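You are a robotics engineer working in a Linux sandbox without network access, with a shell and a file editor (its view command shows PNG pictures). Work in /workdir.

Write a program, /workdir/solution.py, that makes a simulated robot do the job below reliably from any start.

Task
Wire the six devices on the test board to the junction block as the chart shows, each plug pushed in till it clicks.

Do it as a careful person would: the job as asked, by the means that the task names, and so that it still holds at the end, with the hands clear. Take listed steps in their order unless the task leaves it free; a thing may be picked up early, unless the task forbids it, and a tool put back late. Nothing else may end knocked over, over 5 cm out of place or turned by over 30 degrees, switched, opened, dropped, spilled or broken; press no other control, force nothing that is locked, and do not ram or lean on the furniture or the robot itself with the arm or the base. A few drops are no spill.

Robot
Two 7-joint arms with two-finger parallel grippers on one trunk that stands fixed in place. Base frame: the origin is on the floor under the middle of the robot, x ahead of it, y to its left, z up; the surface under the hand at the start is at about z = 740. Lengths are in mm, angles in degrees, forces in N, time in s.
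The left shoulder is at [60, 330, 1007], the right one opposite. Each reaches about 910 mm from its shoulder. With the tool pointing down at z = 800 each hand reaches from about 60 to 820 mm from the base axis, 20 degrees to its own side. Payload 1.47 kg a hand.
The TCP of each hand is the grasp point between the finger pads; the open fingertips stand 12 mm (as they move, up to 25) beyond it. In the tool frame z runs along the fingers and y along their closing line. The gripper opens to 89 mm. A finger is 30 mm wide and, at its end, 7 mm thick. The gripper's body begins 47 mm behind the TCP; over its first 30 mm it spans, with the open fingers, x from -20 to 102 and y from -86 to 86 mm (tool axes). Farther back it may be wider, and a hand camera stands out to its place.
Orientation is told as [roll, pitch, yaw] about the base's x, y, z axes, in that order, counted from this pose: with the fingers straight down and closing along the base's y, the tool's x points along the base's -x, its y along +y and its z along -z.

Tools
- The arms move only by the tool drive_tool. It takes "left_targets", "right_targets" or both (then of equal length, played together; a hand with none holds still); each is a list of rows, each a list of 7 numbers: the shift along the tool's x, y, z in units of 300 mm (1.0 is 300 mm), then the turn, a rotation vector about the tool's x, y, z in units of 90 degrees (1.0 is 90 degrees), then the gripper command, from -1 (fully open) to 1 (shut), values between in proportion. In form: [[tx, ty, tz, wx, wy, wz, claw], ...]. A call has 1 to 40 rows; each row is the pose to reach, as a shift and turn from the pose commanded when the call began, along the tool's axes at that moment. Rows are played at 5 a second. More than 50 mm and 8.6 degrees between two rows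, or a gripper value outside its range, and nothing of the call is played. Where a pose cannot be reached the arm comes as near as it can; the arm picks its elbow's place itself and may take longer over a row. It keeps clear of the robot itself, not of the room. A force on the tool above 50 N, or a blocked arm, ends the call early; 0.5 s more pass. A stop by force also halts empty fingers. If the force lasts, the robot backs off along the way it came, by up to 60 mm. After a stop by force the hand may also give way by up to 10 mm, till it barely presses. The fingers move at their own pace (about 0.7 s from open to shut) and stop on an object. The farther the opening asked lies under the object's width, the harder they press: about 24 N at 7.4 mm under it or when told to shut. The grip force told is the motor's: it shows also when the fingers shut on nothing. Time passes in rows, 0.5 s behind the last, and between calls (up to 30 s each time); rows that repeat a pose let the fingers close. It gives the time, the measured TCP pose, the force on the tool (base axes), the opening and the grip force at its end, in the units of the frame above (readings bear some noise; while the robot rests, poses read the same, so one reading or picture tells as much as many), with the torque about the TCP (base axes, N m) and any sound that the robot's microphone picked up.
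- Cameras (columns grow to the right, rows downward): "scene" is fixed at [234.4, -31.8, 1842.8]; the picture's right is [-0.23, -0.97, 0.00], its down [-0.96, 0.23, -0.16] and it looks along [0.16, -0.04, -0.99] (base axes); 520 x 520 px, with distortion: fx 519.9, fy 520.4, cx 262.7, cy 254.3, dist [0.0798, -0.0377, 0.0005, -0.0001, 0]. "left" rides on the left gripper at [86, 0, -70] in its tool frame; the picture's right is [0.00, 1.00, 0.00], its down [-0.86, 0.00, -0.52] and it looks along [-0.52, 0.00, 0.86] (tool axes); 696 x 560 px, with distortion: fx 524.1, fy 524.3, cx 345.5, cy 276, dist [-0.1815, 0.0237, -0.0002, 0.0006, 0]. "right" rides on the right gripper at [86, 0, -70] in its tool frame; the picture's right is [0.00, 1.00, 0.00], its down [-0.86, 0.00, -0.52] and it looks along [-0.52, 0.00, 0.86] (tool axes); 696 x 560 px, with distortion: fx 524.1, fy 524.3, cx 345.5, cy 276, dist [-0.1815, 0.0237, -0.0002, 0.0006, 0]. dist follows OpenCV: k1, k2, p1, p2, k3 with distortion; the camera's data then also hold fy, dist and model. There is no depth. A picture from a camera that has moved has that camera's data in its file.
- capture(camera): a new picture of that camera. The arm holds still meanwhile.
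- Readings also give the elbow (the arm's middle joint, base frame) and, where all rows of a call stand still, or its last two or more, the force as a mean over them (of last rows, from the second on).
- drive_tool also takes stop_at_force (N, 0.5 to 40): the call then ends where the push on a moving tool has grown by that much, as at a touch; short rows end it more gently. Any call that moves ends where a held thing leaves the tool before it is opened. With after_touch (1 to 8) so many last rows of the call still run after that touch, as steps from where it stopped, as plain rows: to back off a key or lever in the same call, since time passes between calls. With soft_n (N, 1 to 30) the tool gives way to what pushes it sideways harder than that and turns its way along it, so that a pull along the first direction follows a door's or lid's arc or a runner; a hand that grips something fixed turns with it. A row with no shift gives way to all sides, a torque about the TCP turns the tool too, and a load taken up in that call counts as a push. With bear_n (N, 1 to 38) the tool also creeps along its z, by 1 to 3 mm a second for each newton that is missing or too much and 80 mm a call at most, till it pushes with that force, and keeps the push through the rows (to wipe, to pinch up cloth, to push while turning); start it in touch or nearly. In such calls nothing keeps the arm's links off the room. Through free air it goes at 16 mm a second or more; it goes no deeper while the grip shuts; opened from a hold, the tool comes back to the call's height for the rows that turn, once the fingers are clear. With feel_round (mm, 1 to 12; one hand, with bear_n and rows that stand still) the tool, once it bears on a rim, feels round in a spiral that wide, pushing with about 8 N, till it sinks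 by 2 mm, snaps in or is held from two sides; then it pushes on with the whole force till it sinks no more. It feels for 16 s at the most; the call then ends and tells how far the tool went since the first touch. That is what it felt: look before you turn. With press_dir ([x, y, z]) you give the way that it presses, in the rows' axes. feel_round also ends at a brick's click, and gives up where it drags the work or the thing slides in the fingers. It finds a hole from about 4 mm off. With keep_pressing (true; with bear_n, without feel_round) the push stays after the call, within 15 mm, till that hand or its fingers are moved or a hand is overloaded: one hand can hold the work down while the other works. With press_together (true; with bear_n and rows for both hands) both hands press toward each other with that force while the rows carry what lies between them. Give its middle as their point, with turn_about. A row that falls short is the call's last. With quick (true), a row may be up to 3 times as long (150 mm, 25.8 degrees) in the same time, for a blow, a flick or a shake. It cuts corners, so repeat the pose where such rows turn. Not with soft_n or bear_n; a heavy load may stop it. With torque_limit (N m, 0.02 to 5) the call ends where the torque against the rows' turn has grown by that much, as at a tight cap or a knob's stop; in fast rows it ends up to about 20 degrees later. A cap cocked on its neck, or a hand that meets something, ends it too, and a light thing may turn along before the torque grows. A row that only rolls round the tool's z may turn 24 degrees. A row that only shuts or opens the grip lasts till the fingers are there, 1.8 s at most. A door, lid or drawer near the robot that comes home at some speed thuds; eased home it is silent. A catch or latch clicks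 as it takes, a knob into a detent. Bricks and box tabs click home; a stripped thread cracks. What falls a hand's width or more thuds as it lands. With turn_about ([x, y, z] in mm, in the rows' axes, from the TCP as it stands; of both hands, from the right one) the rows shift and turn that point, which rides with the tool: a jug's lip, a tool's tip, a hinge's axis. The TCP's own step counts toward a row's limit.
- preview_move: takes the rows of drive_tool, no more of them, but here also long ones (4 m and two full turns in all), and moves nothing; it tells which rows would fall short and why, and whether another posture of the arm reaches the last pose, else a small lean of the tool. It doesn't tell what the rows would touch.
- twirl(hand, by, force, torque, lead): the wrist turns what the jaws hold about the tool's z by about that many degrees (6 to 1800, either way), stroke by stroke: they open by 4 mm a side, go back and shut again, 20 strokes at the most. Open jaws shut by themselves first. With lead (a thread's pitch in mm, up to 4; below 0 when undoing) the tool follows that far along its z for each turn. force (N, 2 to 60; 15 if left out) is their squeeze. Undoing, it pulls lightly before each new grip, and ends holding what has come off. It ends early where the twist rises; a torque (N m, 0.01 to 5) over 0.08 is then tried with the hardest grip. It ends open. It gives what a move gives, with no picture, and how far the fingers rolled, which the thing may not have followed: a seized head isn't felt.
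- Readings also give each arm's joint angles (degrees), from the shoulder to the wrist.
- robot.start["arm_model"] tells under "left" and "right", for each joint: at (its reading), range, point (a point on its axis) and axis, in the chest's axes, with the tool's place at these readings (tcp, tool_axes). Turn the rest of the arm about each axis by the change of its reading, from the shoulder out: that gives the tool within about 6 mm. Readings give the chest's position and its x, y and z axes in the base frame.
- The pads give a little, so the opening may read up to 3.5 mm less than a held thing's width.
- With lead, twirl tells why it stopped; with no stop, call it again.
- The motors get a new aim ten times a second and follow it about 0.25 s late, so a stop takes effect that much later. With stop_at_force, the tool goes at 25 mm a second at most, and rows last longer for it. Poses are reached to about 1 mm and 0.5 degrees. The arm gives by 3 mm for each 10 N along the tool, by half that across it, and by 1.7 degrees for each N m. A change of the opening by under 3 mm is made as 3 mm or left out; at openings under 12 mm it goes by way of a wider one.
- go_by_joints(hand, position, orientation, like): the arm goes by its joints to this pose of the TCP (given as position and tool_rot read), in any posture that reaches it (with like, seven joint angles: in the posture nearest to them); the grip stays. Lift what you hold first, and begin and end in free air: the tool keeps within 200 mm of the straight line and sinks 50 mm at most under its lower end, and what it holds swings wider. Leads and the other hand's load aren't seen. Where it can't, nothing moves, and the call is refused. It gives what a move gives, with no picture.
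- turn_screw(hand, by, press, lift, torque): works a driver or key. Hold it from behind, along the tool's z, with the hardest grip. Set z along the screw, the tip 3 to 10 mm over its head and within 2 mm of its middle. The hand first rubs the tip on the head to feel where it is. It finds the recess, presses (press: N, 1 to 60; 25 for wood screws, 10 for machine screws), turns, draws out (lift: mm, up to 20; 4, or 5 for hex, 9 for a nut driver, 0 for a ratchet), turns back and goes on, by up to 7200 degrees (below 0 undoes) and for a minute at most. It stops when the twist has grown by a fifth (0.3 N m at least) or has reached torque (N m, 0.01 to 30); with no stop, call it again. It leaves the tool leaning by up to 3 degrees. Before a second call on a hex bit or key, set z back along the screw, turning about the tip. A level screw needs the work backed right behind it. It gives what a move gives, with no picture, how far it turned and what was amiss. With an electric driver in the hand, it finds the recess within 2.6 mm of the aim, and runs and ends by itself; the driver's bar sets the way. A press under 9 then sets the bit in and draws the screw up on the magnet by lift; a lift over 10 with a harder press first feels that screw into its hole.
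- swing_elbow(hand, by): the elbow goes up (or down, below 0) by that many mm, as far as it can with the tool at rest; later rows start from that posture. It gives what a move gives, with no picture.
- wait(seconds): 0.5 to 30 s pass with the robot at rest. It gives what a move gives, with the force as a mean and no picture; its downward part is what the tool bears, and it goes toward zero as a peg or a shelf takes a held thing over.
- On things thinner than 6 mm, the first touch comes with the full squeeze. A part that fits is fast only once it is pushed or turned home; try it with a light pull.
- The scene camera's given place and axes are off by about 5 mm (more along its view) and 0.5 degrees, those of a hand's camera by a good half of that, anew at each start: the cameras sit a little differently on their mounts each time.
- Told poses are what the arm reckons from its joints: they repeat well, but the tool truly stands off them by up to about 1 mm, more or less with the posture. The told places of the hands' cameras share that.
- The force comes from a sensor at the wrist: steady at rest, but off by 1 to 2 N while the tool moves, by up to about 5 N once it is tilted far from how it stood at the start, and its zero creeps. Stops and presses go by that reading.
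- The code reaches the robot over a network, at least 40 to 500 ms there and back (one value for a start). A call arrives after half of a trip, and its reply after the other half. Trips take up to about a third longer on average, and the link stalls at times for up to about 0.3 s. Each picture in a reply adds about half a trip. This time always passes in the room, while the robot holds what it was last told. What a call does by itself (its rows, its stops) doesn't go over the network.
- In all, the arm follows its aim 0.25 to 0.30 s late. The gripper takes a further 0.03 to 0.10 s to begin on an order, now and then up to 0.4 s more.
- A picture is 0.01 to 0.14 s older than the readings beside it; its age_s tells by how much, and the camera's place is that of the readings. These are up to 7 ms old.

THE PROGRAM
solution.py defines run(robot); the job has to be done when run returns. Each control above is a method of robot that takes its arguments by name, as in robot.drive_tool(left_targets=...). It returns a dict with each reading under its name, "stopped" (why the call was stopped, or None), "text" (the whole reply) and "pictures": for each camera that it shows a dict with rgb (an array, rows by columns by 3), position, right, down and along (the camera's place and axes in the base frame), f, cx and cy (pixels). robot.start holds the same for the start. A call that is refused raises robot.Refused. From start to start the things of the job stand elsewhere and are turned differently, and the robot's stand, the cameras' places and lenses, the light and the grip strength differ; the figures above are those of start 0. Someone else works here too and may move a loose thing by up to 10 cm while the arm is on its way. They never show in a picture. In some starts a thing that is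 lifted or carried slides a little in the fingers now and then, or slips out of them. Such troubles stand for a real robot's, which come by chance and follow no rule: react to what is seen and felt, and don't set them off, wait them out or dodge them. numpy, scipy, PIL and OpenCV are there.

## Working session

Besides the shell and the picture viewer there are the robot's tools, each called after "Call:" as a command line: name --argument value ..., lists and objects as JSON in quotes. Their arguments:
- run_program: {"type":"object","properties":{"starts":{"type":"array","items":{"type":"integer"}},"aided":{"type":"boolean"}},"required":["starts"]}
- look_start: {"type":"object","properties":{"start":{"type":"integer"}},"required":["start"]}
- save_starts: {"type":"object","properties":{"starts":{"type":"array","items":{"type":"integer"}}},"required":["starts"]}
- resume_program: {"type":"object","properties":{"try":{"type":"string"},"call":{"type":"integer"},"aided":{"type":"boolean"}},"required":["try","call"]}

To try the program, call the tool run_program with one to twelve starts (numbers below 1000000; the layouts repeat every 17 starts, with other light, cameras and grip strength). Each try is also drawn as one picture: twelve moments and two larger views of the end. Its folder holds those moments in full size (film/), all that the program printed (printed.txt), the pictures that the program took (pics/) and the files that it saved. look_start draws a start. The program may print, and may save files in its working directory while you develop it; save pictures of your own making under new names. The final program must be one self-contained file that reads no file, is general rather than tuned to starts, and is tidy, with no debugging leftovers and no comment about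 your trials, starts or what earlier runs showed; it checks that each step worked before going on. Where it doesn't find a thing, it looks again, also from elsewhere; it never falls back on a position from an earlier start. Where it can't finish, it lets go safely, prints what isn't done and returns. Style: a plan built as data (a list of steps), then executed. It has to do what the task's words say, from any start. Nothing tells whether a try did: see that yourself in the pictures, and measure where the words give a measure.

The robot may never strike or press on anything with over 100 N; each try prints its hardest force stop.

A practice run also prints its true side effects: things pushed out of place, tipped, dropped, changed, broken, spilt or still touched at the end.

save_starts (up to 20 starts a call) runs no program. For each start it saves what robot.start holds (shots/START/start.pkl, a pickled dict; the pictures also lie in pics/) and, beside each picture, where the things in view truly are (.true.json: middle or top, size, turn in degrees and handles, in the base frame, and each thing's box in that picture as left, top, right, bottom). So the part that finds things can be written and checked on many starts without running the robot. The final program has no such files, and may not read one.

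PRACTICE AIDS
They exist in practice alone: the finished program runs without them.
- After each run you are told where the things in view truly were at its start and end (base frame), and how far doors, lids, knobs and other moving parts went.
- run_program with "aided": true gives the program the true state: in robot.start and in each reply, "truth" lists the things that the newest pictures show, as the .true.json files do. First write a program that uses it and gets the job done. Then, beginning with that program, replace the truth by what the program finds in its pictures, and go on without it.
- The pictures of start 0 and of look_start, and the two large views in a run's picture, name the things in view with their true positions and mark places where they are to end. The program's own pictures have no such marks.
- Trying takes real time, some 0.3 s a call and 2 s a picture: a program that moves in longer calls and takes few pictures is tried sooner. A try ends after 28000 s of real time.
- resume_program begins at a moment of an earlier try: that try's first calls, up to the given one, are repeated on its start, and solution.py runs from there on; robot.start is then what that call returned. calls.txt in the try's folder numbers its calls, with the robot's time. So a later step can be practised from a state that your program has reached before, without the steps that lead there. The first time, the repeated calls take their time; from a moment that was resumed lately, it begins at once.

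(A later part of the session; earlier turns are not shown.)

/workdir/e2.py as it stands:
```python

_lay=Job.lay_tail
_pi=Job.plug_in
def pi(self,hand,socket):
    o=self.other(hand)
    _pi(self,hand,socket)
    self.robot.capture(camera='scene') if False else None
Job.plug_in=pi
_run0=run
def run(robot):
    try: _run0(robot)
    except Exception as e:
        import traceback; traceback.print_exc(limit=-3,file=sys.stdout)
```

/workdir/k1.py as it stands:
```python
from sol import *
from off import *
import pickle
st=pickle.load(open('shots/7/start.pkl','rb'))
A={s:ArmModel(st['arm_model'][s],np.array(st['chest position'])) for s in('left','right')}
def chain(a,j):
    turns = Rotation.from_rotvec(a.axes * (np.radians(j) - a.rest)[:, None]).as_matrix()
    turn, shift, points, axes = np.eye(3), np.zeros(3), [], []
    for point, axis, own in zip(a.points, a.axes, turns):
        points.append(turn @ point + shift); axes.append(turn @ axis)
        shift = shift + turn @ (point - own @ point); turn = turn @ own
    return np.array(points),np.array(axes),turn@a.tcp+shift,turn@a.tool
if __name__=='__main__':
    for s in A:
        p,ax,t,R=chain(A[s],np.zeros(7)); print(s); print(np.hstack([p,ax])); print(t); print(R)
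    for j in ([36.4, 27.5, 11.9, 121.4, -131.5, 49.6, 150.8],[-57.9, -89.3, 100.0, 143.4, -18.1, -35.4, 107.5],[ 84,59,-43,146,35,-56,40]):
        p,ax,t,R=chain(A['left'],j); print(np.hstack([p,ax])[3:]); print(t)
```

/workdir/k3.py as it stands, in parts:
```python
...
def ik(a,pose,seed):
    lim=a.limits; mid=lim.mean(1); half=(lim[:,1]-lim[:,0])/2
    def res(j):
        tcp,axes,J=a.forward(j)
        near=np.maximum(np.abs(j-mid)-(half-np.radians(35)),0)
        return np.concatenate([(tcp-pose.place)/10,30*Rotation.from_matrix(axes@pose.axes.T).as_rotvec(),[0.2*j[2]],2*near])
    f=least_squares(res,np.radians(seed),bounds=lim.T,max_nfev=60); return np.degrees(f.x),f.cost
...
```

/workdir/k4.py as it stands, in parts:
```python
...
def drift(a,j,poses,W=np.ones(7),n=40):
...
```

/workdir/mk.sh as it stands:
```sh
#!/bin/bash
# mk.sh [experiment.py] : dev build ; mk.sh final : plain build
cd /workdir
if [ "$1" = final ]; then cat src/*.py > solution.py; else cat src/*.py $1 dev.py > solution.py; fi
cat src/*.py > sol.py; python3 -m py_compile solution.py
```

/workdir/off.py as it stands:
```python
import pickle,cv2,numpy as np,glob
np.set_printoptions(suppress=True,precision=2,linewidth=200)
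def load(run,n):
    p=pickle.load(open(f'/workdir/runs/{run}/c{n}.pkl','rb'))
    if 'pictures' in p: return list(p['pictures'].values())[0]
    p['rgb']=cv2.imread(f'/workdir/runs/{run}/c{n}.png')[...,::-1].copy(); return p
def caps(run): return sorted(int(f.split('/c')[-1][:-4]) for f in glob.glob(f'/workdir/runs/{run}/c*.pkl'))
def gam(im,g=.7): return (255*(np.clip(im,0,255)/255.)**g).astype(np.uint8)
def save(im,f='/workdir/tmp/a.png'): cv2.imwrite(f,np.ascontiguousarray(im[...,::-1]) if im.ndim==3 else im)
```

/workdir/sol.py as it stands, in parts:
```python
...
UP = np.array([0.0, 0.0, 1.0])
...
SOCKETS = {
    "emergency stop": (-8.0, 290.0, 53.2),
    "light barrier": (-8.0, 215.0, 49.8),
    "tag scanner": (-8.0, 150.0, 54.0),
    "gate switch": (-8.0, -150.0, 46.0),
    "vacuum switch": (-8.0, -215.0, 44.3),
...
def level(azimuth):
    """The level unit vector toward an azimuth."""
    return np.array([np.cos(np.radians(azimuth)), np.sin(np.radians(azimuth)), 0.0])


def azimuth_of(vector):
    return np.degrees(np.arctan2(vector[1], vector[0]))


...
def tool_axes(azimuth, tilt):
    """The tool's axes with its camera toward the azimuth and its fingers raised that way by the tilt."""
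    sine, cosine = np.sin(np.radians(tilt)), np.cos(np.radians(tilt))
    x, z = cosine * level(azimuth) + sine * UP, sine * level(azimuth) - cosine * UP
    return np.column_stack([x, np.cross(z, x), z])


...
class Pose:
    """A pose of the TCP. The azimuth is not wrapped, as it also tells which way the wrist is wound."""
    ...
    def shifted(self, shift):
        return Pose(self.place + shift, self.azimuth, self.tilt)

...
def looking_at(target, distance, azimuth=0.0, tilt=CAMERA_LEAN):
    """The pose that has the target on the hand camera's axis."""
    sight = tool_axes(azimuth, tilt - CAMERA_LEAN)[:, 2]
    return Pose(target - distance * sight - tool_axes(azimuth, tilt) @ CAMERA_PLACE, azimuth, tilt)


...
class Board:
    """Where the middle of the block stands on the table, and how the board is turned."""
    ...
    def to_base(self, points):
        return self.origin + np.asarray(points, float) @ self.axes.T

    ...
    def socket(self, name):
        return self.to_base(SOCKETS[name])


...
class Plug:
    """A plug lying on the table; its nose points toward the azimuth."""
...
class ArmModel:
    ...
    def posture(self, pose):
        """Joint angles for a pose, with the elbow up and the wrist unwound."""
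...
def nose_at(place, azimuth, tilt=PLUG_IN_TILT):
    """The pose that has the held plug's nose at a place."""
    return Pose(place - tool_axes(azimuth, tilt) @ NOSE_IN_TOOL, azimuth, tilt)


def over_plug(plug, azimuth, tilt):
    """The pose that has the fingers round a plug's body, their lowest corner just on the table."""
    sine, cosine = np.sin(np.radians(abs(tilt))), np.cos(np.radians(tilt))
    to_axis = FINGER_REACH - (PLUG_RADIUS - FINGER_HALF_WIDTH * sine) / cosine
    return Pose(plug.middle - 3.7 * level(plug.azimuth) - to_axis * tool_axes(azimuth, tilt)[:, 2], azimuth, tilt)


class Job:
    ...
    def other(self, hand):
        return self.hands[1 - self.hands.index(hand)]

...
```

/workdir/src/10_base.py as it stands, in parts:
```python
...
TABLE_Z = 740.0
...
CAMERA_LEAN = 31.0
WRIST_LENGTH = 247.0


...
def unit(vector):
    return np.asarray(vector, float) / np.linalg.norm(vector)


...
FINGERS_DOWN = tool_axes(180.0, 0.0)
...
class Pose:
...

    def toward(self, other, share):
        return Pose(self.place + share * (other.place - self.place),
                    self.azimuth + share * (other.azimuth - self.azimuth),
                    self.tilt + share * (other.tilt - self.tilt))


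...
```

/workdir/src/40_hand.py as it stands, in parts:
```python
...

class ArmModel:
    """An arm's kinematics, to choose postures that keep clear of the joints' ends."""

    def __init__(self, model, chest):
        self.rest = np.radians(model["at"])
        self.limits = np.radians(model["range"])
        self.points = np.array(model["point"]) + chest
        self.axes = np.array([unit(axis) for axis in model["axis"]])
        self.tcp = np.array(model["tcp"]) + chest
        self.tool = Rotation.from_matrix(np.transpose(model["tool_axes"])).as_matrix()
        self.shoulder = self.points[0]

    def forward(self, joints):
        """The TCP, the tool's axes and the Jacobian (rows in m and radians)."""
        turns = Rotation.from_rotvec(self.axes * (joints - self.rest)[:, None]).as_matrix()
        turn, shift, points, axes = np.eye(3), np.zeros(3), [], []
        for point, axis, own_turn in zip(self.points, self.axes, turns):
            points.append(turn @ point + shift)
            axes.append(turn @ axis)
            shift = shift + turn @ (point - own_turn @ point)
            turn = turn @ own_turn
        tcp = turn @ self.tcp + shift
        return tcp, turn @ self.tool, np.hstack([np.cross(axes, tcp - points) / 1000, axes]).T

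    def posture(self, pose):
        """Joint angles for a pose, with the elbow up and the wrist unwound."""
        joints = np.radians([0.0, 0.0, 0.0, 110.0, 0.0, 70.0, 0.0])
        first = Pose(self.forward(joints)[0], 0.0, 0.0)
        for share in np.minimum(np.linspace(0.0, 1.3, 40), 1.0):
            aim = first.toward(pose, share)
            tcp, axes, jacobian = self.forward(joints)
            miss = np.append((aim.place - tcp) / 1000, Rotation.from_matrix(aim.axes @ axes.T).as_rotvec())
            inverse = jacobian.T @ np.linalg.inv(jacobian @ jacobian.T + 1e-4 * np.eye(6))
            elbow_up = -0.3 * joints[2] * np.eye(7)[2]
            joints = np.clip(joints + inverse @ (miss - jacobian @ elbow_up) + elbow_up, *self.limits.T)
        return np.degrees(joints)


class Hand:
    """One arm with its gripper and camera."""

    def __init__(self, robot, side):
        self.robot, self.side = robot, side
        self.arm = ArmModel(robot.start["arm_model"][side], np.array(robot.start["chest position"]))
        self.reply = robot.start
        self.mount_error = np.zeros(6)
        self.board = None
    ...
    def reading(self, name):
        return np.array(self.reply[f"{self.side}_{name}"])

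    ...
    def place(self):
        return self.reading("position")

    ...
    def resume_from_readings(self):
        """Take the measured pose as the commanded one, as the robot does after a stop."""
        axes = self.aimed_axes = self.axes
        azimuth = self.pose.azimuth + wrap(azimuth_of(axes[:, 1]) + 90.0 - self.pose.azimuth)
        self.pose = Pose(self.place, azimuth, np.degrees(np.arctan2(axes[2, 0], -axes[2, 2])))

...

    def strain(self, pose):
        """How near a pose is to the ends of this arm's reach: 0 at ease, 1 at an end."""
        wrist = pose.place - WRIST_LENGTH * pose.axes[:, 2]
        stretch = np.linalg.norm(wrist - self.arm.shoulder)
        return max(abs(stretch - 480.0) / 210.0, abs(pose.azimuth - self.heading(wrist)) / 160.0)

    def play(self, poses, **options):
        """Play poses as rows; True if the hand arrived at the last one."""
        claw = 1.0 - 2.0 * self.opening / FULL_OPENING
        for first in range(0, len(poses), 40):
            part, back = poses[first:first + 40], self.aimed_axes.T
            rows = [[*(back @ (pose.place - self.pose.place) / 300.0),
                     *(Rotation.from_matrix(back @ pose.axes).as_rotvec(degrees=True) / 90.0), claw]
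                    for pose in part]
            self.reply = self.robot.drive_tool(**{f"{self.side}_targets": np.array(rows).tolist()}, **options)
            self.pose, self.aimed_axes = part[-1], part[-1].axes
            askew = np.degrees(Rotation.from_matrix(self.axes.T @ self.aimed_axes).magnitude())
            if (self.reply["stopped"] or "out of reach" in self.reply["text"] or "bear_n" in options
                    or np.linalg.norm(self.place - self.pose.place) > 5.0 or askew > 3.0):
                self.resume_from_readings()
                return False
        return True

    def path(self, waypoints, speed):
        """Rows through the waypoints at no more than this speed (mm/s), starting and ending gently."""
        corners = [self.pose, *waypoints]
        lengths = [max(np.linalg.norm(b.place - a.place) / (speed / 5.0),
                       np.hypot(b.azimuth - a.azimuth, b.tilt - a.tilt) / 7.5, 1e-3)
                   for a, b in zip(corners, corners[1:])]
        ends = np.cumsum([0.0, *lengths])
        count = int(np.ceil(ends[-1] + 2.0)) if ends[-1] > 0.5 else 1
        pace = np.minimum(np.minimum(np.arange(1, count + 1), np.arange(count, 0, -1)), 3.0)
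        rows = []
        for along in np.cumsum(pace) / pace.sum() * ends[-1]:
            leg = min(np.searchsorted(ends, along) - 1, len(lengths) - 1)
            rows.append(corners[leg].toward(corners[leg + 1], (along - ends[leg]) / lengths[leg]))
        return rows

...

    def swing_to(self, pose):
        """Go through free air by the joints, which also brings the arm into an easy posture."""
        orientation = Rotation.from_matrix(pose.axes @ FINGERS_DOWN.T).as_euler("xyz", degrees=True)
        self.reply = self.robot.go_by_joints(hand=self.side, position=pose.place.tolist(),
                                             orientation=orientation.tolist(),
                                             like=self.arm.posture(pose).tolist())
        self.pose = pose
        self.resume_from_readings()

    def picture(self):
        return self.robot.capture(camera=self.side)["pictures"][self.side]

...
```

```bash
cd /workdir
cat > k5.py <<'EOF'
from k4 import *
a=A['left']
def tail(b,sock,az):
    m=b.socket(sock)
    return [nose_at(m+110*UP-40*level(az),az),nose_at(m+70*UP,az),nose_at(m-10*UP,az),nose_at(m-10*UP,az).shifted(-45*tool_axes(az,70)[:,2]),nose_at(m+110*UP-60*level(az),az)]
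for o in((518,0),(518,100),(518,-100),(568,150),(618,50),(618,-150)):
    b=Board(np.array([*o,740.]),0); print(o)
    for sock,port in(('emergency stop','port 2'),('light barrier','port 4'),('tag scanner','port 1')):
        hd=azimuth_of(b.socket(sock)-a.shoulder); s=''
        for az in(0,15,30,45):
            plug=Plug(b.to_base([-170,SOCKETS[port][1]+200,7.5]),100,'',0)
            look=looking_at(plug.middle,300,-80,20); pk=over_plug(plug,-80,-20)
            js,w=drift(a,a.posture(look),[look,pk,pk.shifted(100*UP)]+tail(b,sock,az),n=15)
            s+=f' | {az}: {w:.0f} {js[4].round().astype(int)[3:]}'
        print('  ',sock[:6],round(hd),s)
    for sock in('port 1','port 6'):
        hd=azimuth_of(b.socket(sock)-a.shoulder); s=''
        for az in(0,15):
          for side in(1,-1):
            hang=Pose(b.to_base([-225,SOCKETS[sock][1]+side*200,470]),az,31)
            js,w=drift(a,a.posture(hang),[hang,hang.shifted(-40*UP),hang.shifted(np.array([20,-side*120,-180]))]+tail(b,sock,az),n=15)
            s+=f' | {az},{side}: {w:.0f} {js[4].round().astype(int)[3:]}'
        print('  ',sock[:6],round(hd),s)
EOF
./mk.sh e2.py; time python3 k5.py
```

```text
(518, 0)
   emerge -5  | 0: -10 [158   4 -98 -33] | 15: 5 [157  41 -77  23] | 30: 7 [141 126  -1 -11] | 45: 10 [148  47  15  69]
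   light  -14  | 0: 5 [158  29 -78  30] | 15: 9 [154  55 -46  38] | 30: 11 [150  42   2  70] | 45: 15 [140  23  25  88]
   tag sc -22  | 0: 9 [152  43 -71  21] | 15: -16 [ 132   49 -106  -23] | 30: 14 [140  51  20  64] | 45: 17 [129  34  40  80]
   port 1 -28  | 0,1: 13 [150  21 -32  76] | 0,-1: 8 [ 143 -129   58  167] | 15,1: 22 [143  -2  -4 102] | 15,-1: 15 [ 135 -105   61  160]
   port 6 -42  | 0,1: 30 [ 119 -119   76  144] | 0,-1: -40 [120 -51   3 137] | 15,1: 31 [106 -98  79 144] | 15,-1: -5605 [ 5744 -3695 -2960 -1875]
(518, 100)
   emerge 8  | 0: -1 [ 162  164   58 -176] | 15: -25 [ 161  197   53 -164] | 30: 8 [160  41 -58  45] | 45: 3 [141  64 -89  -2]
   light  -2  | 0: -8 [159  -3 -96 -43] | 15: 4 [161  34 -71  41] | 30: 2 [146  57 -90   1] | 45: 9 [148  58  12  60]
   tag sc -10  | 0: -30 [ 159  201   46 -154] | 15: -201 [ 164  373  -38 -272] | 30: 2 [138  67 -90  -4] | 45: 11 [142  54  29  65]
   port 1 -18  | 0,1: 1 [157  29 -62  54] | 0,-1: 2 [ 154 -146   60  173] | 15,1: 8 [155  23 -23  81] | 15,-1: 8 [ 148 -121   62  167]
   port 6 -35  | 0,1: 24 [142  -2 -18  99] | 0,-1: 13 [ 133 -119   56  162] | 15,1: 34 [129 -42  13 132] | 15,-1: 21 [124 -96  61 154]
(518, -100)
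   emerge -17  | 0: 8 [154  35 -82  14] | 15: 10 [153  51 -31  49] | 30: 13 [148  28   5  80] | 45: 18 [137  11  27  97]
   light  -26  | 0: 13 [151  42 -48  44] | 15: 17 [149  15  -8  87] | 30: 23 [138 -16  18 114] | 45: 28 [122 -39  47 132]
   tag sc -32  | 0: 18 [140  57 -37  30] | 15: 20 [138  34   5  72] | 30: 23 [126  15  28  91] | 45: 25 [111   2  49 104]
   port 1 -37  | 0,1: 29 [136 -19 -13 114] | 0,-1: 16 [ 129 -115   55  159] | 15,1: 26 [ 120 -106   82  148] | 15,-1: 8 [119 -85  51 151]
   port 6 -48  | 0,1: 35 [  96 -100   61  140] | 0,-1: -4268 [-3137 -1627  2631  4410] | 15,1: 42 [ 81 -80  71 133] | 15,-1: -4504 [-2560 -4640 -1708 -1693]
(568, 150)
   emerge 12  | 0: 3 [ 150  156   55 -172] | 15: -11 [ 151  185   54 -185] | 30: -48 [ 151  211   64 -203] | 45: 15 [137  62 -65   6]
   light  4  | 0: -3 [ 153  172   55 -178] | 15: -33 [ 153  200   58 -192] | 30: 13 [146  50 -64  19] | 45: 2 [127  64 -89 -13]
   tag sc -3  | 0: -13 [ 154  186   55 -188] | 15: -57 [ 148  215   43 -171] | 30: 12 [138  63 -68   5] | 45: 11 [143 -23   7 118]
   port 1 -11  | 0,1: 2 [145  18 -88 -14] | 0,-1: -0 [ 149 -160   56  175] | 15,1: 9 [151  24 -38  70] | 15,-1: 8 [ 145 -133   58  167]
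   port 6 -28  | 0,1: 21 [141   8 -30  86] | 0,-1: 11 [ 133 -130   53  164] | 15,1: 30 [132 -33  -2 125] | 15,-1: 19 [ 125 -106   57  156]
(618, 50)
   emerge 1  | 0: -5 [ 144  178   50 -180] | 15: -42 [ 143  206   55 -196] | 30: 23 [134  55 -62   6] | 45: 23 [135  41   1  64]
   light  -7  | 0: -23 [ 143  193   52 -187] | 15: 15 [136  40 -73   0] | 30: 24 [136  51 -16  48] | 45: 29 [131 -16  12 111]
   tag sc -13  | 0: -39 [ 140  204   54 -199] | 15: 9 [127  47 -82 -19] | 30: 25 [131  49   2  56] | 45: 28 [123   5  23  96]
   port 1 -19  | 0,1: 20 [138  18 -46  61] | 0,-1: 7 [ 132 -145   50  168] | 15,1: 27 [134 -12 -17 106] | 15,-1: 16 [ 126 -119   53  159]
   port 6 -33  | 0,1: 31 [ 113 -129   65  143] | 0,-1: -83 [-72 -42  61  67] | 15,1: 33 [ 102 -107   69  141] | 15,-1: -69 [-63  -6  88  92]
(618, -150)
   emerge -19  | 0: 24 [134  36 -67   2] | 15: 29 [ 132 -129   76  145] | 30: 26 [ 120 -102   69  149] | 45: 31 [107 -82  74 144]
   light  -26  | 0: -7 [ 123 -131   30  182] | 15: 21 [ 119 -106   50  154] | 30: 31 [109 -82  57 144] | 45: 39 [ 95 -62  66 136]
   tag sc -31  | 0: 11 [ 116 -119   35  164] | 15: 29 [ 110 -101   58  146] | 30: 36 [ 97 -82  68 139] | 45: 43 [ 79 -66  79 132]
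   port 1 -35  | 0,1: 31 [ 108 -123   61  143] | 0,-1: -118 [-68 -16  71  82] | 15,1: 35 [  96 -101   67  139] | 15,-1: -9649 [-9617  3781 -1326 -1344]
   port 6 -45  | 0,1: 46 [ 67 -85  47 126] | 0,-1: -8214 [-4971 -7442  4749  7259] | 15,1: 38 [ 38 -66  66 112] | 15,-1: -15006 [12637  6749 -6046 -9247]
real	0m4.880s
user	0m5.006s
sys	0m0.052s
```

```bash
cd /workdir && cat > k6.py <<'EOF'
from k4 import *
from k3b import ik
a=A['left']
def tail(b,sock,az):
    m=b.socket(sock)
    return [nose_at(m+110*UP-40*level(az),az),nose_at(m+70*UP,az),nose_at(m-10*UP,az)]
for o in((518,0),(518,100),(518,-100),(568,150),(618,50),(618,-150)):
    b=Board(np.array([*o,740.]),0); print(o)
    for sock,port in(('emergency stop','port 2'),('light barrier','port 4'),('tag scanner','port 1')):
        hd=azimuth_of(b.socket(sock)-a.shoulder); s=''
        az=min(hd+45,35)
        plug=Plug(b.to_base([-170,SOCKETS[port][1]+200,7.5]),100,'',0)
        pk=over_plug(plug,-80,-20); T=tail(b,sock,az)
        j,c=ik(a,T[-1],[-hd-30,40,50,140,-130,80,140])
        js,w=drift(a,j,T[::-1]+[pk.shifted(100*UP),pk],n=20)
        print('  ',sock[:6],round(hd),round(az),j.round().astype(int),round(w),js[1].round().astype(int),js[-1].round().astype(int),chain(a,js[-1])[0][3].round())
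    for sock in('port 1','port 6'):
        hd=azimuth_of(b.socket(sock)-a.shoulder); az=min(hd+45,15); T=tail(b,sock,az)
        j,c=ik(a,T[-1],[-hd-30,40,50,140,-130,80,140])
        hang=Pose(b.to_base([-225,SOCKETS[sock][1]+200,470]),az,31)
        js,w=drift(a,j,T[::-1]+[hang.shifted(np.array([20,-120,-180])),hang],n=20)
        print('  ',sock[:6],round(hd),round(az),j.round().astype(int),round(w),js[1].round().astype(int),js[-1].round().astype(int),chain(a,js[-1])[0][3].round())
EOF
sed -n 1,10p k3.py > k3b.py; time python3 k6.py
```

```text
Traceback (most recent call last):
  File "/workdir/k6.py", line 2, in <module>
    from k3b import ik
  File "/workdir/k3b.py", line 10
    for o in((518,0),(518,-100),(618,50)):
                                          ^
IndentationError: expected an indented block after 'for' statement on line 10

real	0m0.564s
user	0m0.599s
sys	0m0.063s
```

```bash
cd /workdir && sed -n 1,9p k3.py > k3b.py; time python3 k6.py
```

```text
(518, 0)
   emerge -5 35 [ -49   58   76  154 -132  111  142] 12 [ -60   58  107  158 -113  116  131] [-62  74  91 146 -79  97   3] [ 239.  552. 1091.]
   light  -14 31 [ -36   64   75  149 -131  117  141] 17 [ -42   62  101  152 -114  124  132] [-46  80  91 138 -79 103  11] [ 297.  503. 1058.]
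   tag sc -22 23 [ -27   61   74  145 -130  113  140] 17 [ -35   57  100  148 -113  118  132] [-69  78  92 149 -82 101  -1] [ 210.  580. 1067.]
   port 1 -28 15 [ -16   57   68  139 -131  105  141] 7 [ -28   49   93  144 -115  107  132] [-59  70 168 121 -56 138  94] [ 203.  546. 1154.]
   port 6 -42 3 [  20   47   45  117 -120   83  141] 34 [  14   28   57  123 -106   80  133] [ 28 -45  18 121  -9  80  47] [ -98.  397. 1250.]
(518, 100)
   emerge 8 35 [ -70   43   75  160 -141   90  143] 9 [-100   51  119  168 -120   89  125] [-86  49  92 154 -74  74 -16] [ 128.  547. 1200.]
   light  -2 35 [ -54   55   75  156 -134  107  142] 10 [ -68   56  109  161 -115  111  130] [-69  68  91 149 -78  92  -2] [ 205.  566. 1116.]
   tag sc -10 35 [ -41   64   76  150 -130  118  141] 11 [ -46   62  103  153 -113  125  132] [-92  83  93 154 -90 105 -18] [ 104.  622. 1044.]
   port 1 -18 15 [ -37   51   70  153 -140   98  141] 5 [ -59   49  106  160 -120   97  129] [-86  79 170 124 -55 130  69] [  89.  606. 1116.]
   port 6 -35 10 [  -3   54   62  131 -127   99  141] 13 [ -14   41   84  136 -112   98  133] [-54  63 162 119 -56 131  95] [ 213.  516. 1183.]
(518, -100)
   emerge -17 28 [ -32   63   75  147 -130  116  141] 19 [ -39   60  101  151 -113  122  132] [-40  79  90 134 -78 102  14] [ 316.  473. 1061.]
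   light  -26 19 [ -21   60   72  142 -130  110  140] 26 [ -30   54   97  146 -114  114  132] [-26  76  87 124 -74  98  17] [ 340.  405. 1076.]
   tag sc -32 13 [ -10   54   68  136 -126  102  141] 27 [ -23   44   92  140 -111  104  132] [-47  68  88 139 -74  92   9] [ 285.  493. 1115.]
   port 1 -37 8 [   3   52   59  127 -126   95  141] 15 [  -8   36   78  132 -110   93  134] [-55  60 160 118 -55 126  94] [ 207.  506. 1197.]
   port 6 -48 -3 [  55   45   11   99 -107   62  141] 34 [ 55  28  15 108 -97  63 131] [ 49 -27  14 111 -20  80  60] [  -9.  389. 1291.]
(568, 150)
   emerge 12 35 [ -69   36   66  151 -146   76  144] 21 [-112   34  117  159 -127   67  130] [-83  30  80 147 -67  56 -30] [ 131.  478. 1255.]
   light  4 35 [ -58   46   69  150 -139   91  141] 19 [ -84   43  108  157 -120   88  129] [-73  51  85 144 -74  76 -16] [ 176.  535. 1189.]
   tag sc -3 35 [ -47   52   71  146 -132  100  141] 19 [ -64   47  102  152 -115  101  130] [-92  64  88 145 -86  86 -28] [ 102.  597. 1132.]
   port 1 -11 15 [ -41   41   63  149 -145   82  144] 16 [ -79   32  109  157 -125   72  133] [-113   74  159  123  -53  107   46] [ -29.  583. 1136.]
   port 6 -28 15 [  -8   50   58  129 -128   92  141] 15 [ -21   34   80  135 -111   89  134] [-73  64 160 120 -58 122  82] [ 148.  557. 1179.]
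(618, 50)
   emerge 1 35 [ -46   45   63  139 -134   86  141] 31 [ -71   29   97  145 -115   78  132] [-59  49  78 133 -70  75 -16] [ 223.  501. 1189.]
   light  -7 35 [ -33   49   63  134 -128   94  141] 33 [ -48   35   88  139 -111   91  133] [-48  57  79 127 -71  82  -9] [ 267.  481. 1158.]
   tag sc -13 32 [ -22   49   60  129 -123   94  141] 34 [ -35   33   82  134 -107   91  133] [-66  55  81 134 -76  80 -19] [ 206.  534. 1167.]
   port 1 -19 15 [ -17   46   54  130 -134   81  141] 20 [ -33   23   76  137 -115   71  135] [-97  63 155 121 -56 106  62] [  52.  571. 1182.]
   port 6 -33 12 [  29   44   24  105 -112   69  141] 34 [  28   27   29  113 -101   69  132] [ 24 -35  11 117 -16  75  47] [ -59.  372. 1277.]
(618, -150)
   emerge -19 26 [ -12   47   56  126 -122   90  141] 34 [ -23   29   74  130 -105   85  133] [-21  57  71 112 -64  83  -2] [ 316.  376. 1152.]
   light  -26 19 [   3   45   46  119 -119   83  141] 34 [  -4   25   59  125 -104   79  133] [ -5  54  61 101 -55  80  -3] [ 315.  304. 1159.]
   tag sc -31 14 [  21   41   31  112 -114   73  142] 33 [  18   23   38  118 -100   71  132] [ -6  31  42 119 -40  60 -17] [ 246.  313. 1239.]
   port 1 -35 10 [  39   45   14  101 -108   64  141] 34 [ 39  27  18 109 -98  64 131] [ 32 -31   8 115 -19  76  51] [ -35.  381. 1284.]
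   port 6 -45 0 [ 56  62   2  68 -96  53 126] 49 [ 58  45   4  80 -91  57 119] [ 39  -9  18  95 -23  76  59] [  52.  316. 1304.]
real	0m2.079s
user	0m2.203s
sys	0m0.047s
```

```bash
cd /workdir && python3 - <<'EOF'
s=open('src/40_hand.py').read()
a=s.index("class ArmModel:"); b=s.index("class Hand:")
s=s[:a]+'''class ArmModel:
    """An arm's kinematics, to foresee its postures and choose those that keep clear of the joints' ends."""

    def __init__(self, model, chest):
        self.rest = np.radians(model["at"])
        self.limits = np.radians(model["range"]).T
        self.points = np.array(model["point"]) + chest
        self.axes = np.array([unit(axis) for axis in model["axis"]])
        self.tcp = np.array(model["tcp"]) + chest
        self.tool = Rotation.from_matrix(np.transpose(model["tool_axes"])).as_matrix()
        self.shoulder = self.points[0]

    def forward(self, joints):
        """The joints' places and axes, the TCP and the tool's axes."""
        turns = Rotation.from_rotvec(self.axes * (joints - self.rest)[:, None]).as_matrix()
        turn, shift, points, axes = np.eye(3), np.zeros(3), [], []
        for point, axis, own_turn in zip(self.points, self.axes, turns):
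            points.append(turn @ point + shift)
            axes.append(turn @ axis)
            shift = shift + turn @ (point - own_turn @ point)
            turn = turn @ own_turn
        return np.array(points), np.array(axes), turn @ self.tcp + shift, turn @ self.tool

    def step(self, joints, aim, wish=np.zeros(7)):
        """The least change of the joints that takes the tool toward an aim, apart from a wished change."""
        points, axes, tcp, tool = self.forward(joints)
        jacobian = np.hstack([np.cross(axes, tcp - points) / 1000, axes]).T
        miss = np.append((aim.place - tcp) / 1000, Rotation.from_matrix(aim.axes @ tool.T).as_rotvec())
        change = jacobian.T @ np.linalg.solve(jacobian @ jacobian.T + 1e-4 * np.eye(6), miss - jacobian @ wish)
        return np.clip(joints + change + wish, *self.limits)

    def ease(self, joints, aim):
        """About how many degrees are left till a joint's end, or till the elbow or wrist comes low."""
        points, _, tcp, _ = self.forward(joints)
        return min(np.degrees(np.min(np.abs(joints - self.limits))), (points[3, 2] - TABLE_Z - 200.0) / 4.0,
                   (points[5, 2] - TABLE_Z - 80.0) / 3.0, 40.0 - 5.0 * np.linalg.norm(aim.place - tcp))

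    def ease_along(self, joints, poses):
        """The least ease on a path; the arm follows it with the least change of its joints."""
        least = self.ease(joints, poses[0])
        for start, end in zip(poses, poses[1:]):
            for share in np.linspace(0.0, 1.0, 2 + int(start.rows_to(end, 200.0)))[1:]:
                aim = start.toward(end, share)
                joints = self.step(self.step(joints, aim), aim)
                least = min(least, self.ease(joints, aim))
                if least <= 0.0:
                    return least
        return least

    def posture(self, pose, swivel):
        """Joint angles for a pose, with the wrist unwound and the elbow swivelled outward by an angle."""
        joints = np.radians([0.0, 0.0, 0.0, 110.0, 0.0, 70.0, 0.0])
        first = Pose(self.forward(joints)[2], 0.0, 0.0)
        for share in np.minimum(np.linspace(0.0, 1.3, 30), 1.0):
            wish = 0.4 * (np.radians(swivel) - joints[2]) * np.eye(7)[2]
            joints = self.step(joints, first.toward(pose, share), wish)
        return self.step(joints, pose)

    def best_posture(self, poses):
        """The posture to begin a path in, and the least ease that it leads to."""
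        postures = [self.posture(poses[0], swivel) for swivel in (0.0, 30.0, 60.0, 90.0, -30.0)]
        eases = [min(self.ease_along(joints, poses), 25.0) for joints in postures]
        return postures[np.argmax(eases)], max(eases)


'''+s[b:]
a=s.index("    def strain(self"); b=s.index("    def play(self")
s=s[:a]+s[b:]
s=s.replace('''        lengths = [max(np.linalg.norm(b.place - a.place) / (speed / 5.0),
                       np.hypot(b.azimuth - a.azimuth, b.tilt - a.tilt) / 7.5, 1e-3)
                   for a, b in zip(corners, corners[1:])]
''','''        lengths = [max(start.rows_to(end, speed), 1e-3) for start, end in zip(corners, waypoints)]
''')
a=s.index("    def swing_to(self"); b=s.index("    def picture(self")
s=s[:a]+'''    def swing_to(self, pose, *ahead):
        """Go through free air by the joints, into a posture that suits the poses ahead."""
        orientation = Rotation.from_matrix(pose.axes @ FINGERS_DOWN.T).as_euler("xyz", degrees=True)
        joints, _ = self.arm.best_posture([pose, *ahead])
        self.reply = self.robot.go_by_joints(hand=self.side, position=pose.place.tolist(),
                                             orientation=orientation.tolist(), like=np.degrees(joints).tolist())
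        self.pose = pose
        self.resume_from_readings()

    def prepare(self, *ahead):
        """Change the posture where the present one would not do for the poses ahead."""
        path = [self.pose, *ahead]
        ease = self.arm.ease_along(np.radians(self.reading("joint angles")), path)
        if ease < 12.0 and self.arm.best_posture(path)[1] > ease + 3.0:
            self.swing_to(*path)

'''+s[b:]
open('src/40_hand.py','w').write(s)
s=open('src/10_base.py').read()
s=s.replace('''    def toward(self, other, share):''','''    def rows_to(self, other, speed):
        """How many rows the way to another pose takes at a speed (mm/s)."""
        return max(np.linalg.norm(other.place - self.place) / (speed / 5.0),
                   np.hypot(other.azimuth - self.azimuth, other.tilt - self.tilt) / 7.5)

    def toward(self, other, share):''')
s=s.replace("WRIST_LENGTH = 247.0\n","")
open('src/10_base.py','w').write(s)
EOF
cat > k7.py <<'EOF'
from k1 import *
import time
a=A['left']
def tail(b,sock,az):
    m=b.socket(sock); seat=nose_at(m-10*UP,az)
    back=seat.shifted(-40*seat.axes[:,2])
    return [nose_at(m+110*UP-40*level(az),az),nose_at(m+70*UP,az),seat,back,back.shifted(120*UP)]
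t=time.time()
for o in((518,0),(518,100),(518,-100),(568,150),(618,50),(618,-150)):
    b=Board(np.array([*o,740.]),0); print(o)
    for sock,port in(('emergency stop','port 2'),('light barrier','port 4'),('tag scanner','port 1')):
        hd=azimuth_of(b.socket(sock)-a.shoulder); s=''
        for az in(-15,0,15,30,45):
            plug=Plug(b.to_base([-190,SOCKETS[port][1]+170,7.5]),110,'',0)
            look=looking_at(plug.middle,300,-70,20); pk=over_plug(plug,-70,-20)
            j,e=a.best_posture([look,pk,pk.shifted(100*UP)]+tail(b,sock,az))
            s+=f' | {az}: {e:.0f} ({np.degrees(j[2]):.0f})'
        print('  ',sock[:6],round(hd),s)
    for sock in('port 1','port 3','port 6'):
        hd=azimuth_of(b.socket(sock)-a.shoulder); s=''
        for az in(0,15):
          for side in(1,-1):
            v=SOCKETS[sock][1]; c=b.to_base([-190,v+side*30,470]); a2=azimuth_of(c-a.shoulder)+30
            hang=Pose(c-55*level(a2),a2,31); h3=Pose(b.to_base([-190,v+side*170,450])-70*level(az),az,70)
            j,e=a.best_posture([hang,h3,h3.shifted(np.array([40,-side*110,-180]))]+tail(b,sock,az))
            s+=f' | {az},{side}: {e:.0f} ({np.degrees(j[2]):.0f})'
        print('  ',sock[:6],round(hd),s)
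print(time.time()-t)
EOF
./mk.sh e2.py; python3 k7.py
```

```text
(518, 0)
   emerge -5  | -15: 3 (43) | 0: 0 (25) | 15: 3 (-2) | 30: 6 (-2) | 45: 11 (-31)
   light  -14  | -15: 0 (-1) | 0: 4 (-1) | 15: 7 (-29) | 30: 15 (-29) | 45: 18 (-29)
   tag sc -22  | -15: 4 (-32) | 0: 5 (-32) | 15: 9 (-32) | 30: 13 (-32) | 45: 17 (-32)
   port 1 -28  | 0,1: 5 (-9) | 0,-1: 5 (-13) | 15,1: 16 (-9) | 15,-1: 15 (-13)
   port 3 -34  | 0,1: 13 (-13) | 0,-1: 22 (10) | 15,1: 25 (12) | 15,-1: 25 (10)
   port 6 -42  | 0,1: 23 (-20) | 0,-1: 25 (6) | 15,1: 25 (-20) | 15,-1: 21 (44)
(518, 100)
   emerge 8  | -15: 11 (42) | 0: 0 (-5) | 15: 0 (23) | 30: 5 (-5) | 45: 5 (23)
   light  -2  | -15: 6 (42) | 0: 0 (-3) | 15: 3 (-3) | 30: 9 (24) | 45: 8 (-3)
   tag sc -10  | -15: 0 (-35) | 0: 0 (23) | 15: 8 (23) | 30: 9 (23) | 45: 7 (-35)
   port 1 -18  | 0,1: -0 (-4) | 0,-1: 0 (13) | 15,1: 1 (-4) | 15,-1: 13 (13)
   port 3 -25  | 0,1: 0 (-7) | 0,-1: 3 (-10) | 15,1: 13 (-7) | 15,-1: 12 (-10)
   port 6 -35  | 0,1: 13 (-13) | 0,-1: 22 (10) | 15,1: 25 (12) | 15,-1: 25 (10)
(518, -100)
   emerge -17  | -15: 0 (28) | 0: 4 (-29) | 15: 13 (-29) | 30: 18 (-29) | 45: 20 (-0)
   light  -26  | -15: 9 (-29) | 0: 14 (-29) | 15: 19 (1) | 30: 25 (1) | 45: 25 (-29)
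   tag sc -32  | -15: 11 (-29) | 0: 17 (-29) | 15: 21 (-29) | 30: 21 (-1) | 45: 21 (-1)
   port 1 -37  | 0,1: 17 (11) | 0,-1: 22 (9) | 15,1: 25 (11) | 15,-1: 25 (9)
   port 3 -42  | 0,1: 22 (-20) | 0,-1: 25 (6) | 15,1: 25 (-20) | 15,-1: 25 (43)
   port 6 -48  | 0,1: 25 (4) | 0,-1: -101 (72) | 15,1: 25 (4) | 15,-1: -157 (36)
(568, 150)
   emerge 12  | -15: 18 (55) | 0: 13 (48) | 15: 4 (-35) | 30: 5 (-35) | 45: 8 (-35)
   light  4  | -15: 16 (47) | 0: 9 (-33) | 15: 5 (-33) | 30: 4 (-3) | 45: 13 (-33)
   tag sc -3  | -15: 12 (-36) | 0: 1 (-36) | 15: 6 (-36) | 30: 8 (-36) | 45: 14 (-36)
   port 1 -11  | 0,1: -2 (10) | 0,-1: 0 (26) | 15,1: 0 (-9) | 15,-1: 4 (-10)
   port 3 -18  | 0,1: -0 (-10) | 0,-1: 7 (29) | 15,1: 7 (-10) | 15,-1: 10 (-13)
   port 6 -28  | 0,1: 6 (-15) | 0,-1: 21 (9) | 15,1: 19 (-15) | 15,-1: 25 (9)
(618, 50)
   emerge 1  | -15: 15 (59) | 0: 14 (-32) | 15: 7 (-32) | 30: 10 (-32) | 45: 20 (-2)
   light  -7  | -15: 19 (-32) | 0: 6 (-32) | 15: 3 (-1) | 30: 25 (-32) | 45: 25 (-1)
   tag sc -13  | -15: 0 (-2) | 0: 0 (60) | 15: 8 (52) | 30: 18 (-2) | 45: 25 (-2)
   port 1 -19  | 0,1: 1 (8) | 0,-1: 22 (7) | 15,1: 13 (-16) | 15,-1: 25 (7)
   port 3 -25  | 0,1: 7 (34) | 0,-1: 20 (6) | 15,1: 21 (-19) | 15,-1: 25 (6)
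   port 6 -33  | 0,1: 25 (5) | 0,-1: 24 (4) | 15,1: 25 (5) | 15,-1: 25 (4)
(618, -150)
   emerge -19  | -15: 11 (-30) | 0: 7 (69) | 15: 22 (0) | 30: 25 (0) | 45: 25 (0)
   light  -26  | -15: 5 (31) | 0: 24 (61) | 15: 25 (31) | 30: 25 (1) | 45: 25 (1)
   tag sc -31  | -15: 7 (66) | 0: 21 (-0) | 15: 25 (-0) | 30: 25 (-0) | 45: 25 (-0)
   port 1 -35  | 0,1: 25 (5) | 0,-1: 25 (3) | 15,1: 25 (5) | 15,-1: 25 (3)
   port 3 -40  | 0,1: 25 (3) | 0,-1: 25 (2) | 15,1: 25 (3) | 15,-1: -44 (76)
   port 6 -45  | 0,1: 25 (1) | 0,-1: -54 (-29) | 15,1: 17 (1) | 15,-1: -105 (31)
11.677995443344116
```

```bash
cd /workdir && python3 - <<'EOF'
s=open('src/40_hand.py').read()
s=s.replace("""        joints = np.radians([0.0, 0.0, 0.0, 110.0, 0.0, 70.0, 0.0])
        first = Pose(self.forward(joints)[2], 0.0, 0.0)
        for share in np.minimum(np.linspace(0.0, 1.3, 30), 1.0):
""","""        joints = np.radians([0.0, 40.0, 0.0, 90.0, 0.0, 50.0, 0.0])
        first = Pose(self.forward(joints)[2], 0.0, 0.0)
        for share in np.clip(np.linspace(-0.3, 1.2, 32), 0.0, 1.0):
""")
s=s.replace("for swivel in (0.0, 30.0, 60.0, 90.0, -30.0)]","for swivel in (0.0, 45.0, 70.0, 90.0, 110.0, 130.0, -30.0)]")
open('src/40_hand.py','w').write(s)
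EOF
cat > k7.py <<'EOF'
from k1 import *
import time
a=A['left']
def tail(b,sock,az):
    m=b.socket(sock); seat=nose_at(m-10*UP,az)
    back=seat.shifted(-28*seat.axes[:,2])
    return [nose_at(m+100*UP,az,50),nose_at(m+30*UP,az),seat,back,Pose(back.place+110*UP,az,45)]
t=time.time()
for o in((518,0),(518,100),(518,-100),(568,150),(618,50),(618,-150)):
    b=Board(np.array([*o,740.]),0); print(o)
    for sock,port in(('emergency stop','port 2'),('light barrier','port 4'),('tag scanner','port 1')):
        hd=azimuth_of(b.socket(sock)-a.shoulder); s=''
        for az in(-45,-30,-15,0,15,30,45):
            plug=Plug(b.to_base([-190,SOCKETS[port][1]+170,7.5]),110,'',0)
            look=looking_at(plug.middle,300,-70,20); pk=over_plug(plug,-70,-20)
            j,e=a.best_posture([look,pk,pk.shifted(100*UP)]+tail(b,sock,az))
            s+=f' | {az}: {e:.0f} ({np.degrees(j[1]):.0f},{np.degrees(j[2]):.0f})'
        print('  ',sock[:6],round(hd),s)
    for sock in('port 1','port 3','port 6'):
        hd=azimuth_of(b.socket(sock)-a.shoulder); s=''
        for az in(0,15):
          for side in(1,-1):
            v=SOCKETS[sock][1]; c=b.to_base([-190,v+side*30,470]); a2=azimuth_of(c-a.shoulder)+30
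            hang=Pose(c-55*level(a2),a2,31); h3=Pose(b.to_base([-190,v+side*170,450])-70*level(az),az,50)
            j,e=a.best_posture([hang,h3,h3.shifted(np.array([40,-side*110,-180]))]+tail(b,sock,az))
            s+=f' | {az},{side}: {e:.0f} ({np.degrees(j[1]):.0f},{np.degrees(j[2]):.0f})'
        print('  ',sock[:6],round(hd),s)
print(time.time()-t)
EOF
./mk.sh e2.py; python3 k7.py
```

```text
(518, 0)
   emerge -5  | -45: 18 (-52,-27) | -30: 9 (-52,-27) | -15: 0 (-56,34) | 0: 1 (-46,-2) | 15: 14 (86,125) | 30: 16 (-46,-2) | 45: 19 (-46,-2)
   light  -14  | -45: 15 (-45,-26) | -30: 0 (-51,38) | -15: 0 (-51,38) | 0: 13 (79,123) | 15: 19 (93,123) | 30: 21 (-41,0) | 45: 25 (79,123)
   tag sc -22  | -45: 11 (-53,-28) | -30: 5 (-56,33) | -15: 0 (-56,33) | 0: 21 (90,125) | 15: 18 (-47,-3) | 30: 21 (90,125) | 45: 23 (90,125)
   port 1 -28  | 0,1: 9 (-51,14) | 0,-1: 23 (57,152) | 15,1: 20 (-51,14) | 15,-1: 23 (57,152)
   port 3 -34  | 0,1: 13 (-42,14) | 0,-1: 25 (50,145) | 15,1: 25 (-42,14) | 15,-1: 25 (48,146)
   port 6 -42  | 0,1: 25 (-27,11) | 0,-1: 25 (52,132) | 15,1: 25 (-27,11) | 15,-1: -1 (37,130)
(518, 100)
   emerge 8  | -45: 17 (-53,32) | -30: 16 (-52,-30) | -15: 9 (-52,-30) | 0: 2 (-53,32) | 15: 5 (-45,-5) | 30: 15 (91,124) | 45: 16 (-52,-30)
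   light  -2  | -45: 18 (-53,-28) | -30: 11 (-53,-28) | -15: -0 (90,125) | 0: 0 (88,125) | 15: 12 (88,125) | 30: 15 (-47,-3) | 45: 18 (-47,-3)
   tag sc -10  | -45: 11 (-42,-5) | -30: 9 (-50,-32) | -15: 0 (-42,-5) | 0: 6 (88,124) | 15: 11 (-42,-5) | 30: 16 (-50,-32) | 45: 20 (90,123)
   port 1 -18  | 0,1: 0 (61,165) | 0,-1: 10 (-55,13) | 15,1: 7 (-55,-2) | 15,-1: 14 (-55,13)
   port 3 -25  | 0,1: 5 (-54,14) | 0,-1: 19 (58,156) | 15,1: 15 (-54,14) | 15,-1: 19 (58,156)
   port 6 -35  | 0,1: 13 (-42,13) | 0,-1: 25 (50,145) | 15,1: 25 (-42,13) | 15,-1: 25 (48,145)
(518, -100)
   emerge -17  | -45: 14 (-41,-26) | -30: 0 (-47,39) | -15: 0 (90,121) | 0: 17 (75,122) | 15: 22 (90,121) | 30: 23 (-37,1) | 45: 25 (75,122)
   light  -26  | -45: 16 (-30,-26) | -30: 0 (64,118) | -15: 9 (64,118) | 0: 22 (85,118) | 15: 25 (85,118) | 30: 25 (68,117) | 45: 25 (64,118)
   tag sc -32  | -45: 4 (-41,0) | -30: 0 (80,123) | -15: 20 (80,123) | 0: 25 (81,123) | 15: 21 (-41,0) | 30: 25 (80,123) | 45: 25 (81,123)
   port 1 -37  | 0,1: 15 (-37,-11) | 0,-1: 25 (45,141) | 15,1: 24 (-37,-11) | 15,-1: 25 (-29,12)
   port 3 -42  | 0,1: 25 (-27,11) | 0,-1: 25 (52,132) | 15,1: 25 (-27,11) | 15,-1: -46 (-19,-20)
   port 6 -48  | 0,1: 25 (-11,7) | 0,-1: -23 (-8,82) | 15,1: 25 (-11,7) | 15,-1: -141 (-0,5)
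(568, 150)
   emerge 12  | -45: 25 (-37,37) | -30: 21 (-35,-32) | -15: 10 (-29,-4) | 0: 8 (-35,-32) | 15: 0 (-37,37) | 30: 19 (82,118) | 45: 20 (-29,-4)
   light  4  | -45: 21 (-39,-30) | -30: 13 (-33,-3) | -15: 6 (-33,-3) | 0: 0 (-33,-3) | 15: 9 (78,120) | 30: 25 (82,119) | 45: 24 (-33,-3)
   tag sc -3  | -45: 19 (-32,-33) | -30: 15 (-32,-33) | -15: 2 (-32,-33) | 0: 0 (-33,37) | 15: 22 (81,117) | 30: 19 (-32,-33) | 45: 21 (-26,-4)
   port 1 -11  | 0,1: 0 (60,161) | 0,-1: 8 (-50,11) | 15,1: 3 (-52,10) | 15,-1: 17 (61,158)
   port 3 -18  | 0,1: 2 (-49,11) | 0,-1: 11 (55,155) | 15,1: 10 (-49,11) | 15,-1: 21 (59,154)
   port 6 -28  | 0,1: 5 (58,150) | 0,-1: 25 (51,145) | 15,1: 18 (-40,-11) | 15,-1: 25 (49,146)
(618, 50)
   emerge 1  | -45: 24 (-26,-30) | -30: 21 (-26,-30) | -15: 14 (-26,-30) | 0: 0 (-23,-1) | 15: 14 (75,114) | 30: 25 (75,114) | 45: 25 (75,114)
   light  -7  | -45: 22 (-25,-29) | -30: 18 (-25,-29) | -15: 0 (72,114) | 0: 3 (72,114) | 15: 25 (72,114) | 30: 25 (72,114) | 45: 25 (63,114)
   tag sc -13  | -45: 20 (-26,-31) | -30: 12 (-26,-31) | -15: 13 (-29,41) | 0: 14 (76,114) | 15: 25 (76,114) | 30: 25 (-22,-2) | 45: 25 (-22,-2)
   port 1 -19  | 0,1: 9 (-39,9) | 0,-1: 18 (-34,9) | 15,1: 20 (-39,9) | 15,-1: 25 (51,146)
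   port 3 -25  | 0,1: 20 (-33,9) | 0,-1: 25 (46,139) | 15,1: 25 (-33,9) | 15,-1: 25 (-26,8)
   port 6 -33  | 0,1: 25 (-21,8) | 0,-1: 25 (57,131) | 15,1: 25 (-21,8) | 15,-1: 25 (-14,6)
(618, -150)
   emerge -19  | -45: 20 (-17,46) | -30: 16 (-17,46) | -15: 2 (64,108) | 0: 23 (64,108) | 15: 25 (49,108) | 30: 25 (-17,46) | 45: 25 (-12,1)
   light  -26  | -45: 16 (-5,-28) | -30: 4 (-7,49) | -15: 15 (40,100) | 0: 25 (60,103) | 15: 25 (-7,49) | 30: 25 (-5,2) | 45: 25 (-5,2)
   tag sc -31  | -45: 11 (-17,-28) | -30: 5 (-15,1) | -15: 23 (53,110) | 0: 25 (-21,45) | 15: 25 (-15,1) | 30: 25 (-15,1) | 45: 25 (-15,1)
   port 1 -35  | 0,1: 25 (-18,7) | 0,-1: 25 (28,120) | 15,1: 25 (-18,7) | 15,-1: -14 (-20,56)
   port 3 -40  | 0,1: 25 (-8,5) | 0,-1: 15 (1,-27) | 15,1: 25 (-8,5) | 15,-1: -131 (1,4)
   port 6 -45  | 0,1: 25 (8,3) | 0,-1: -158 (23,-28) | 15,1: 17 (8,3) | 15,-1: -122 (23,-28)
20.888843536376953
```

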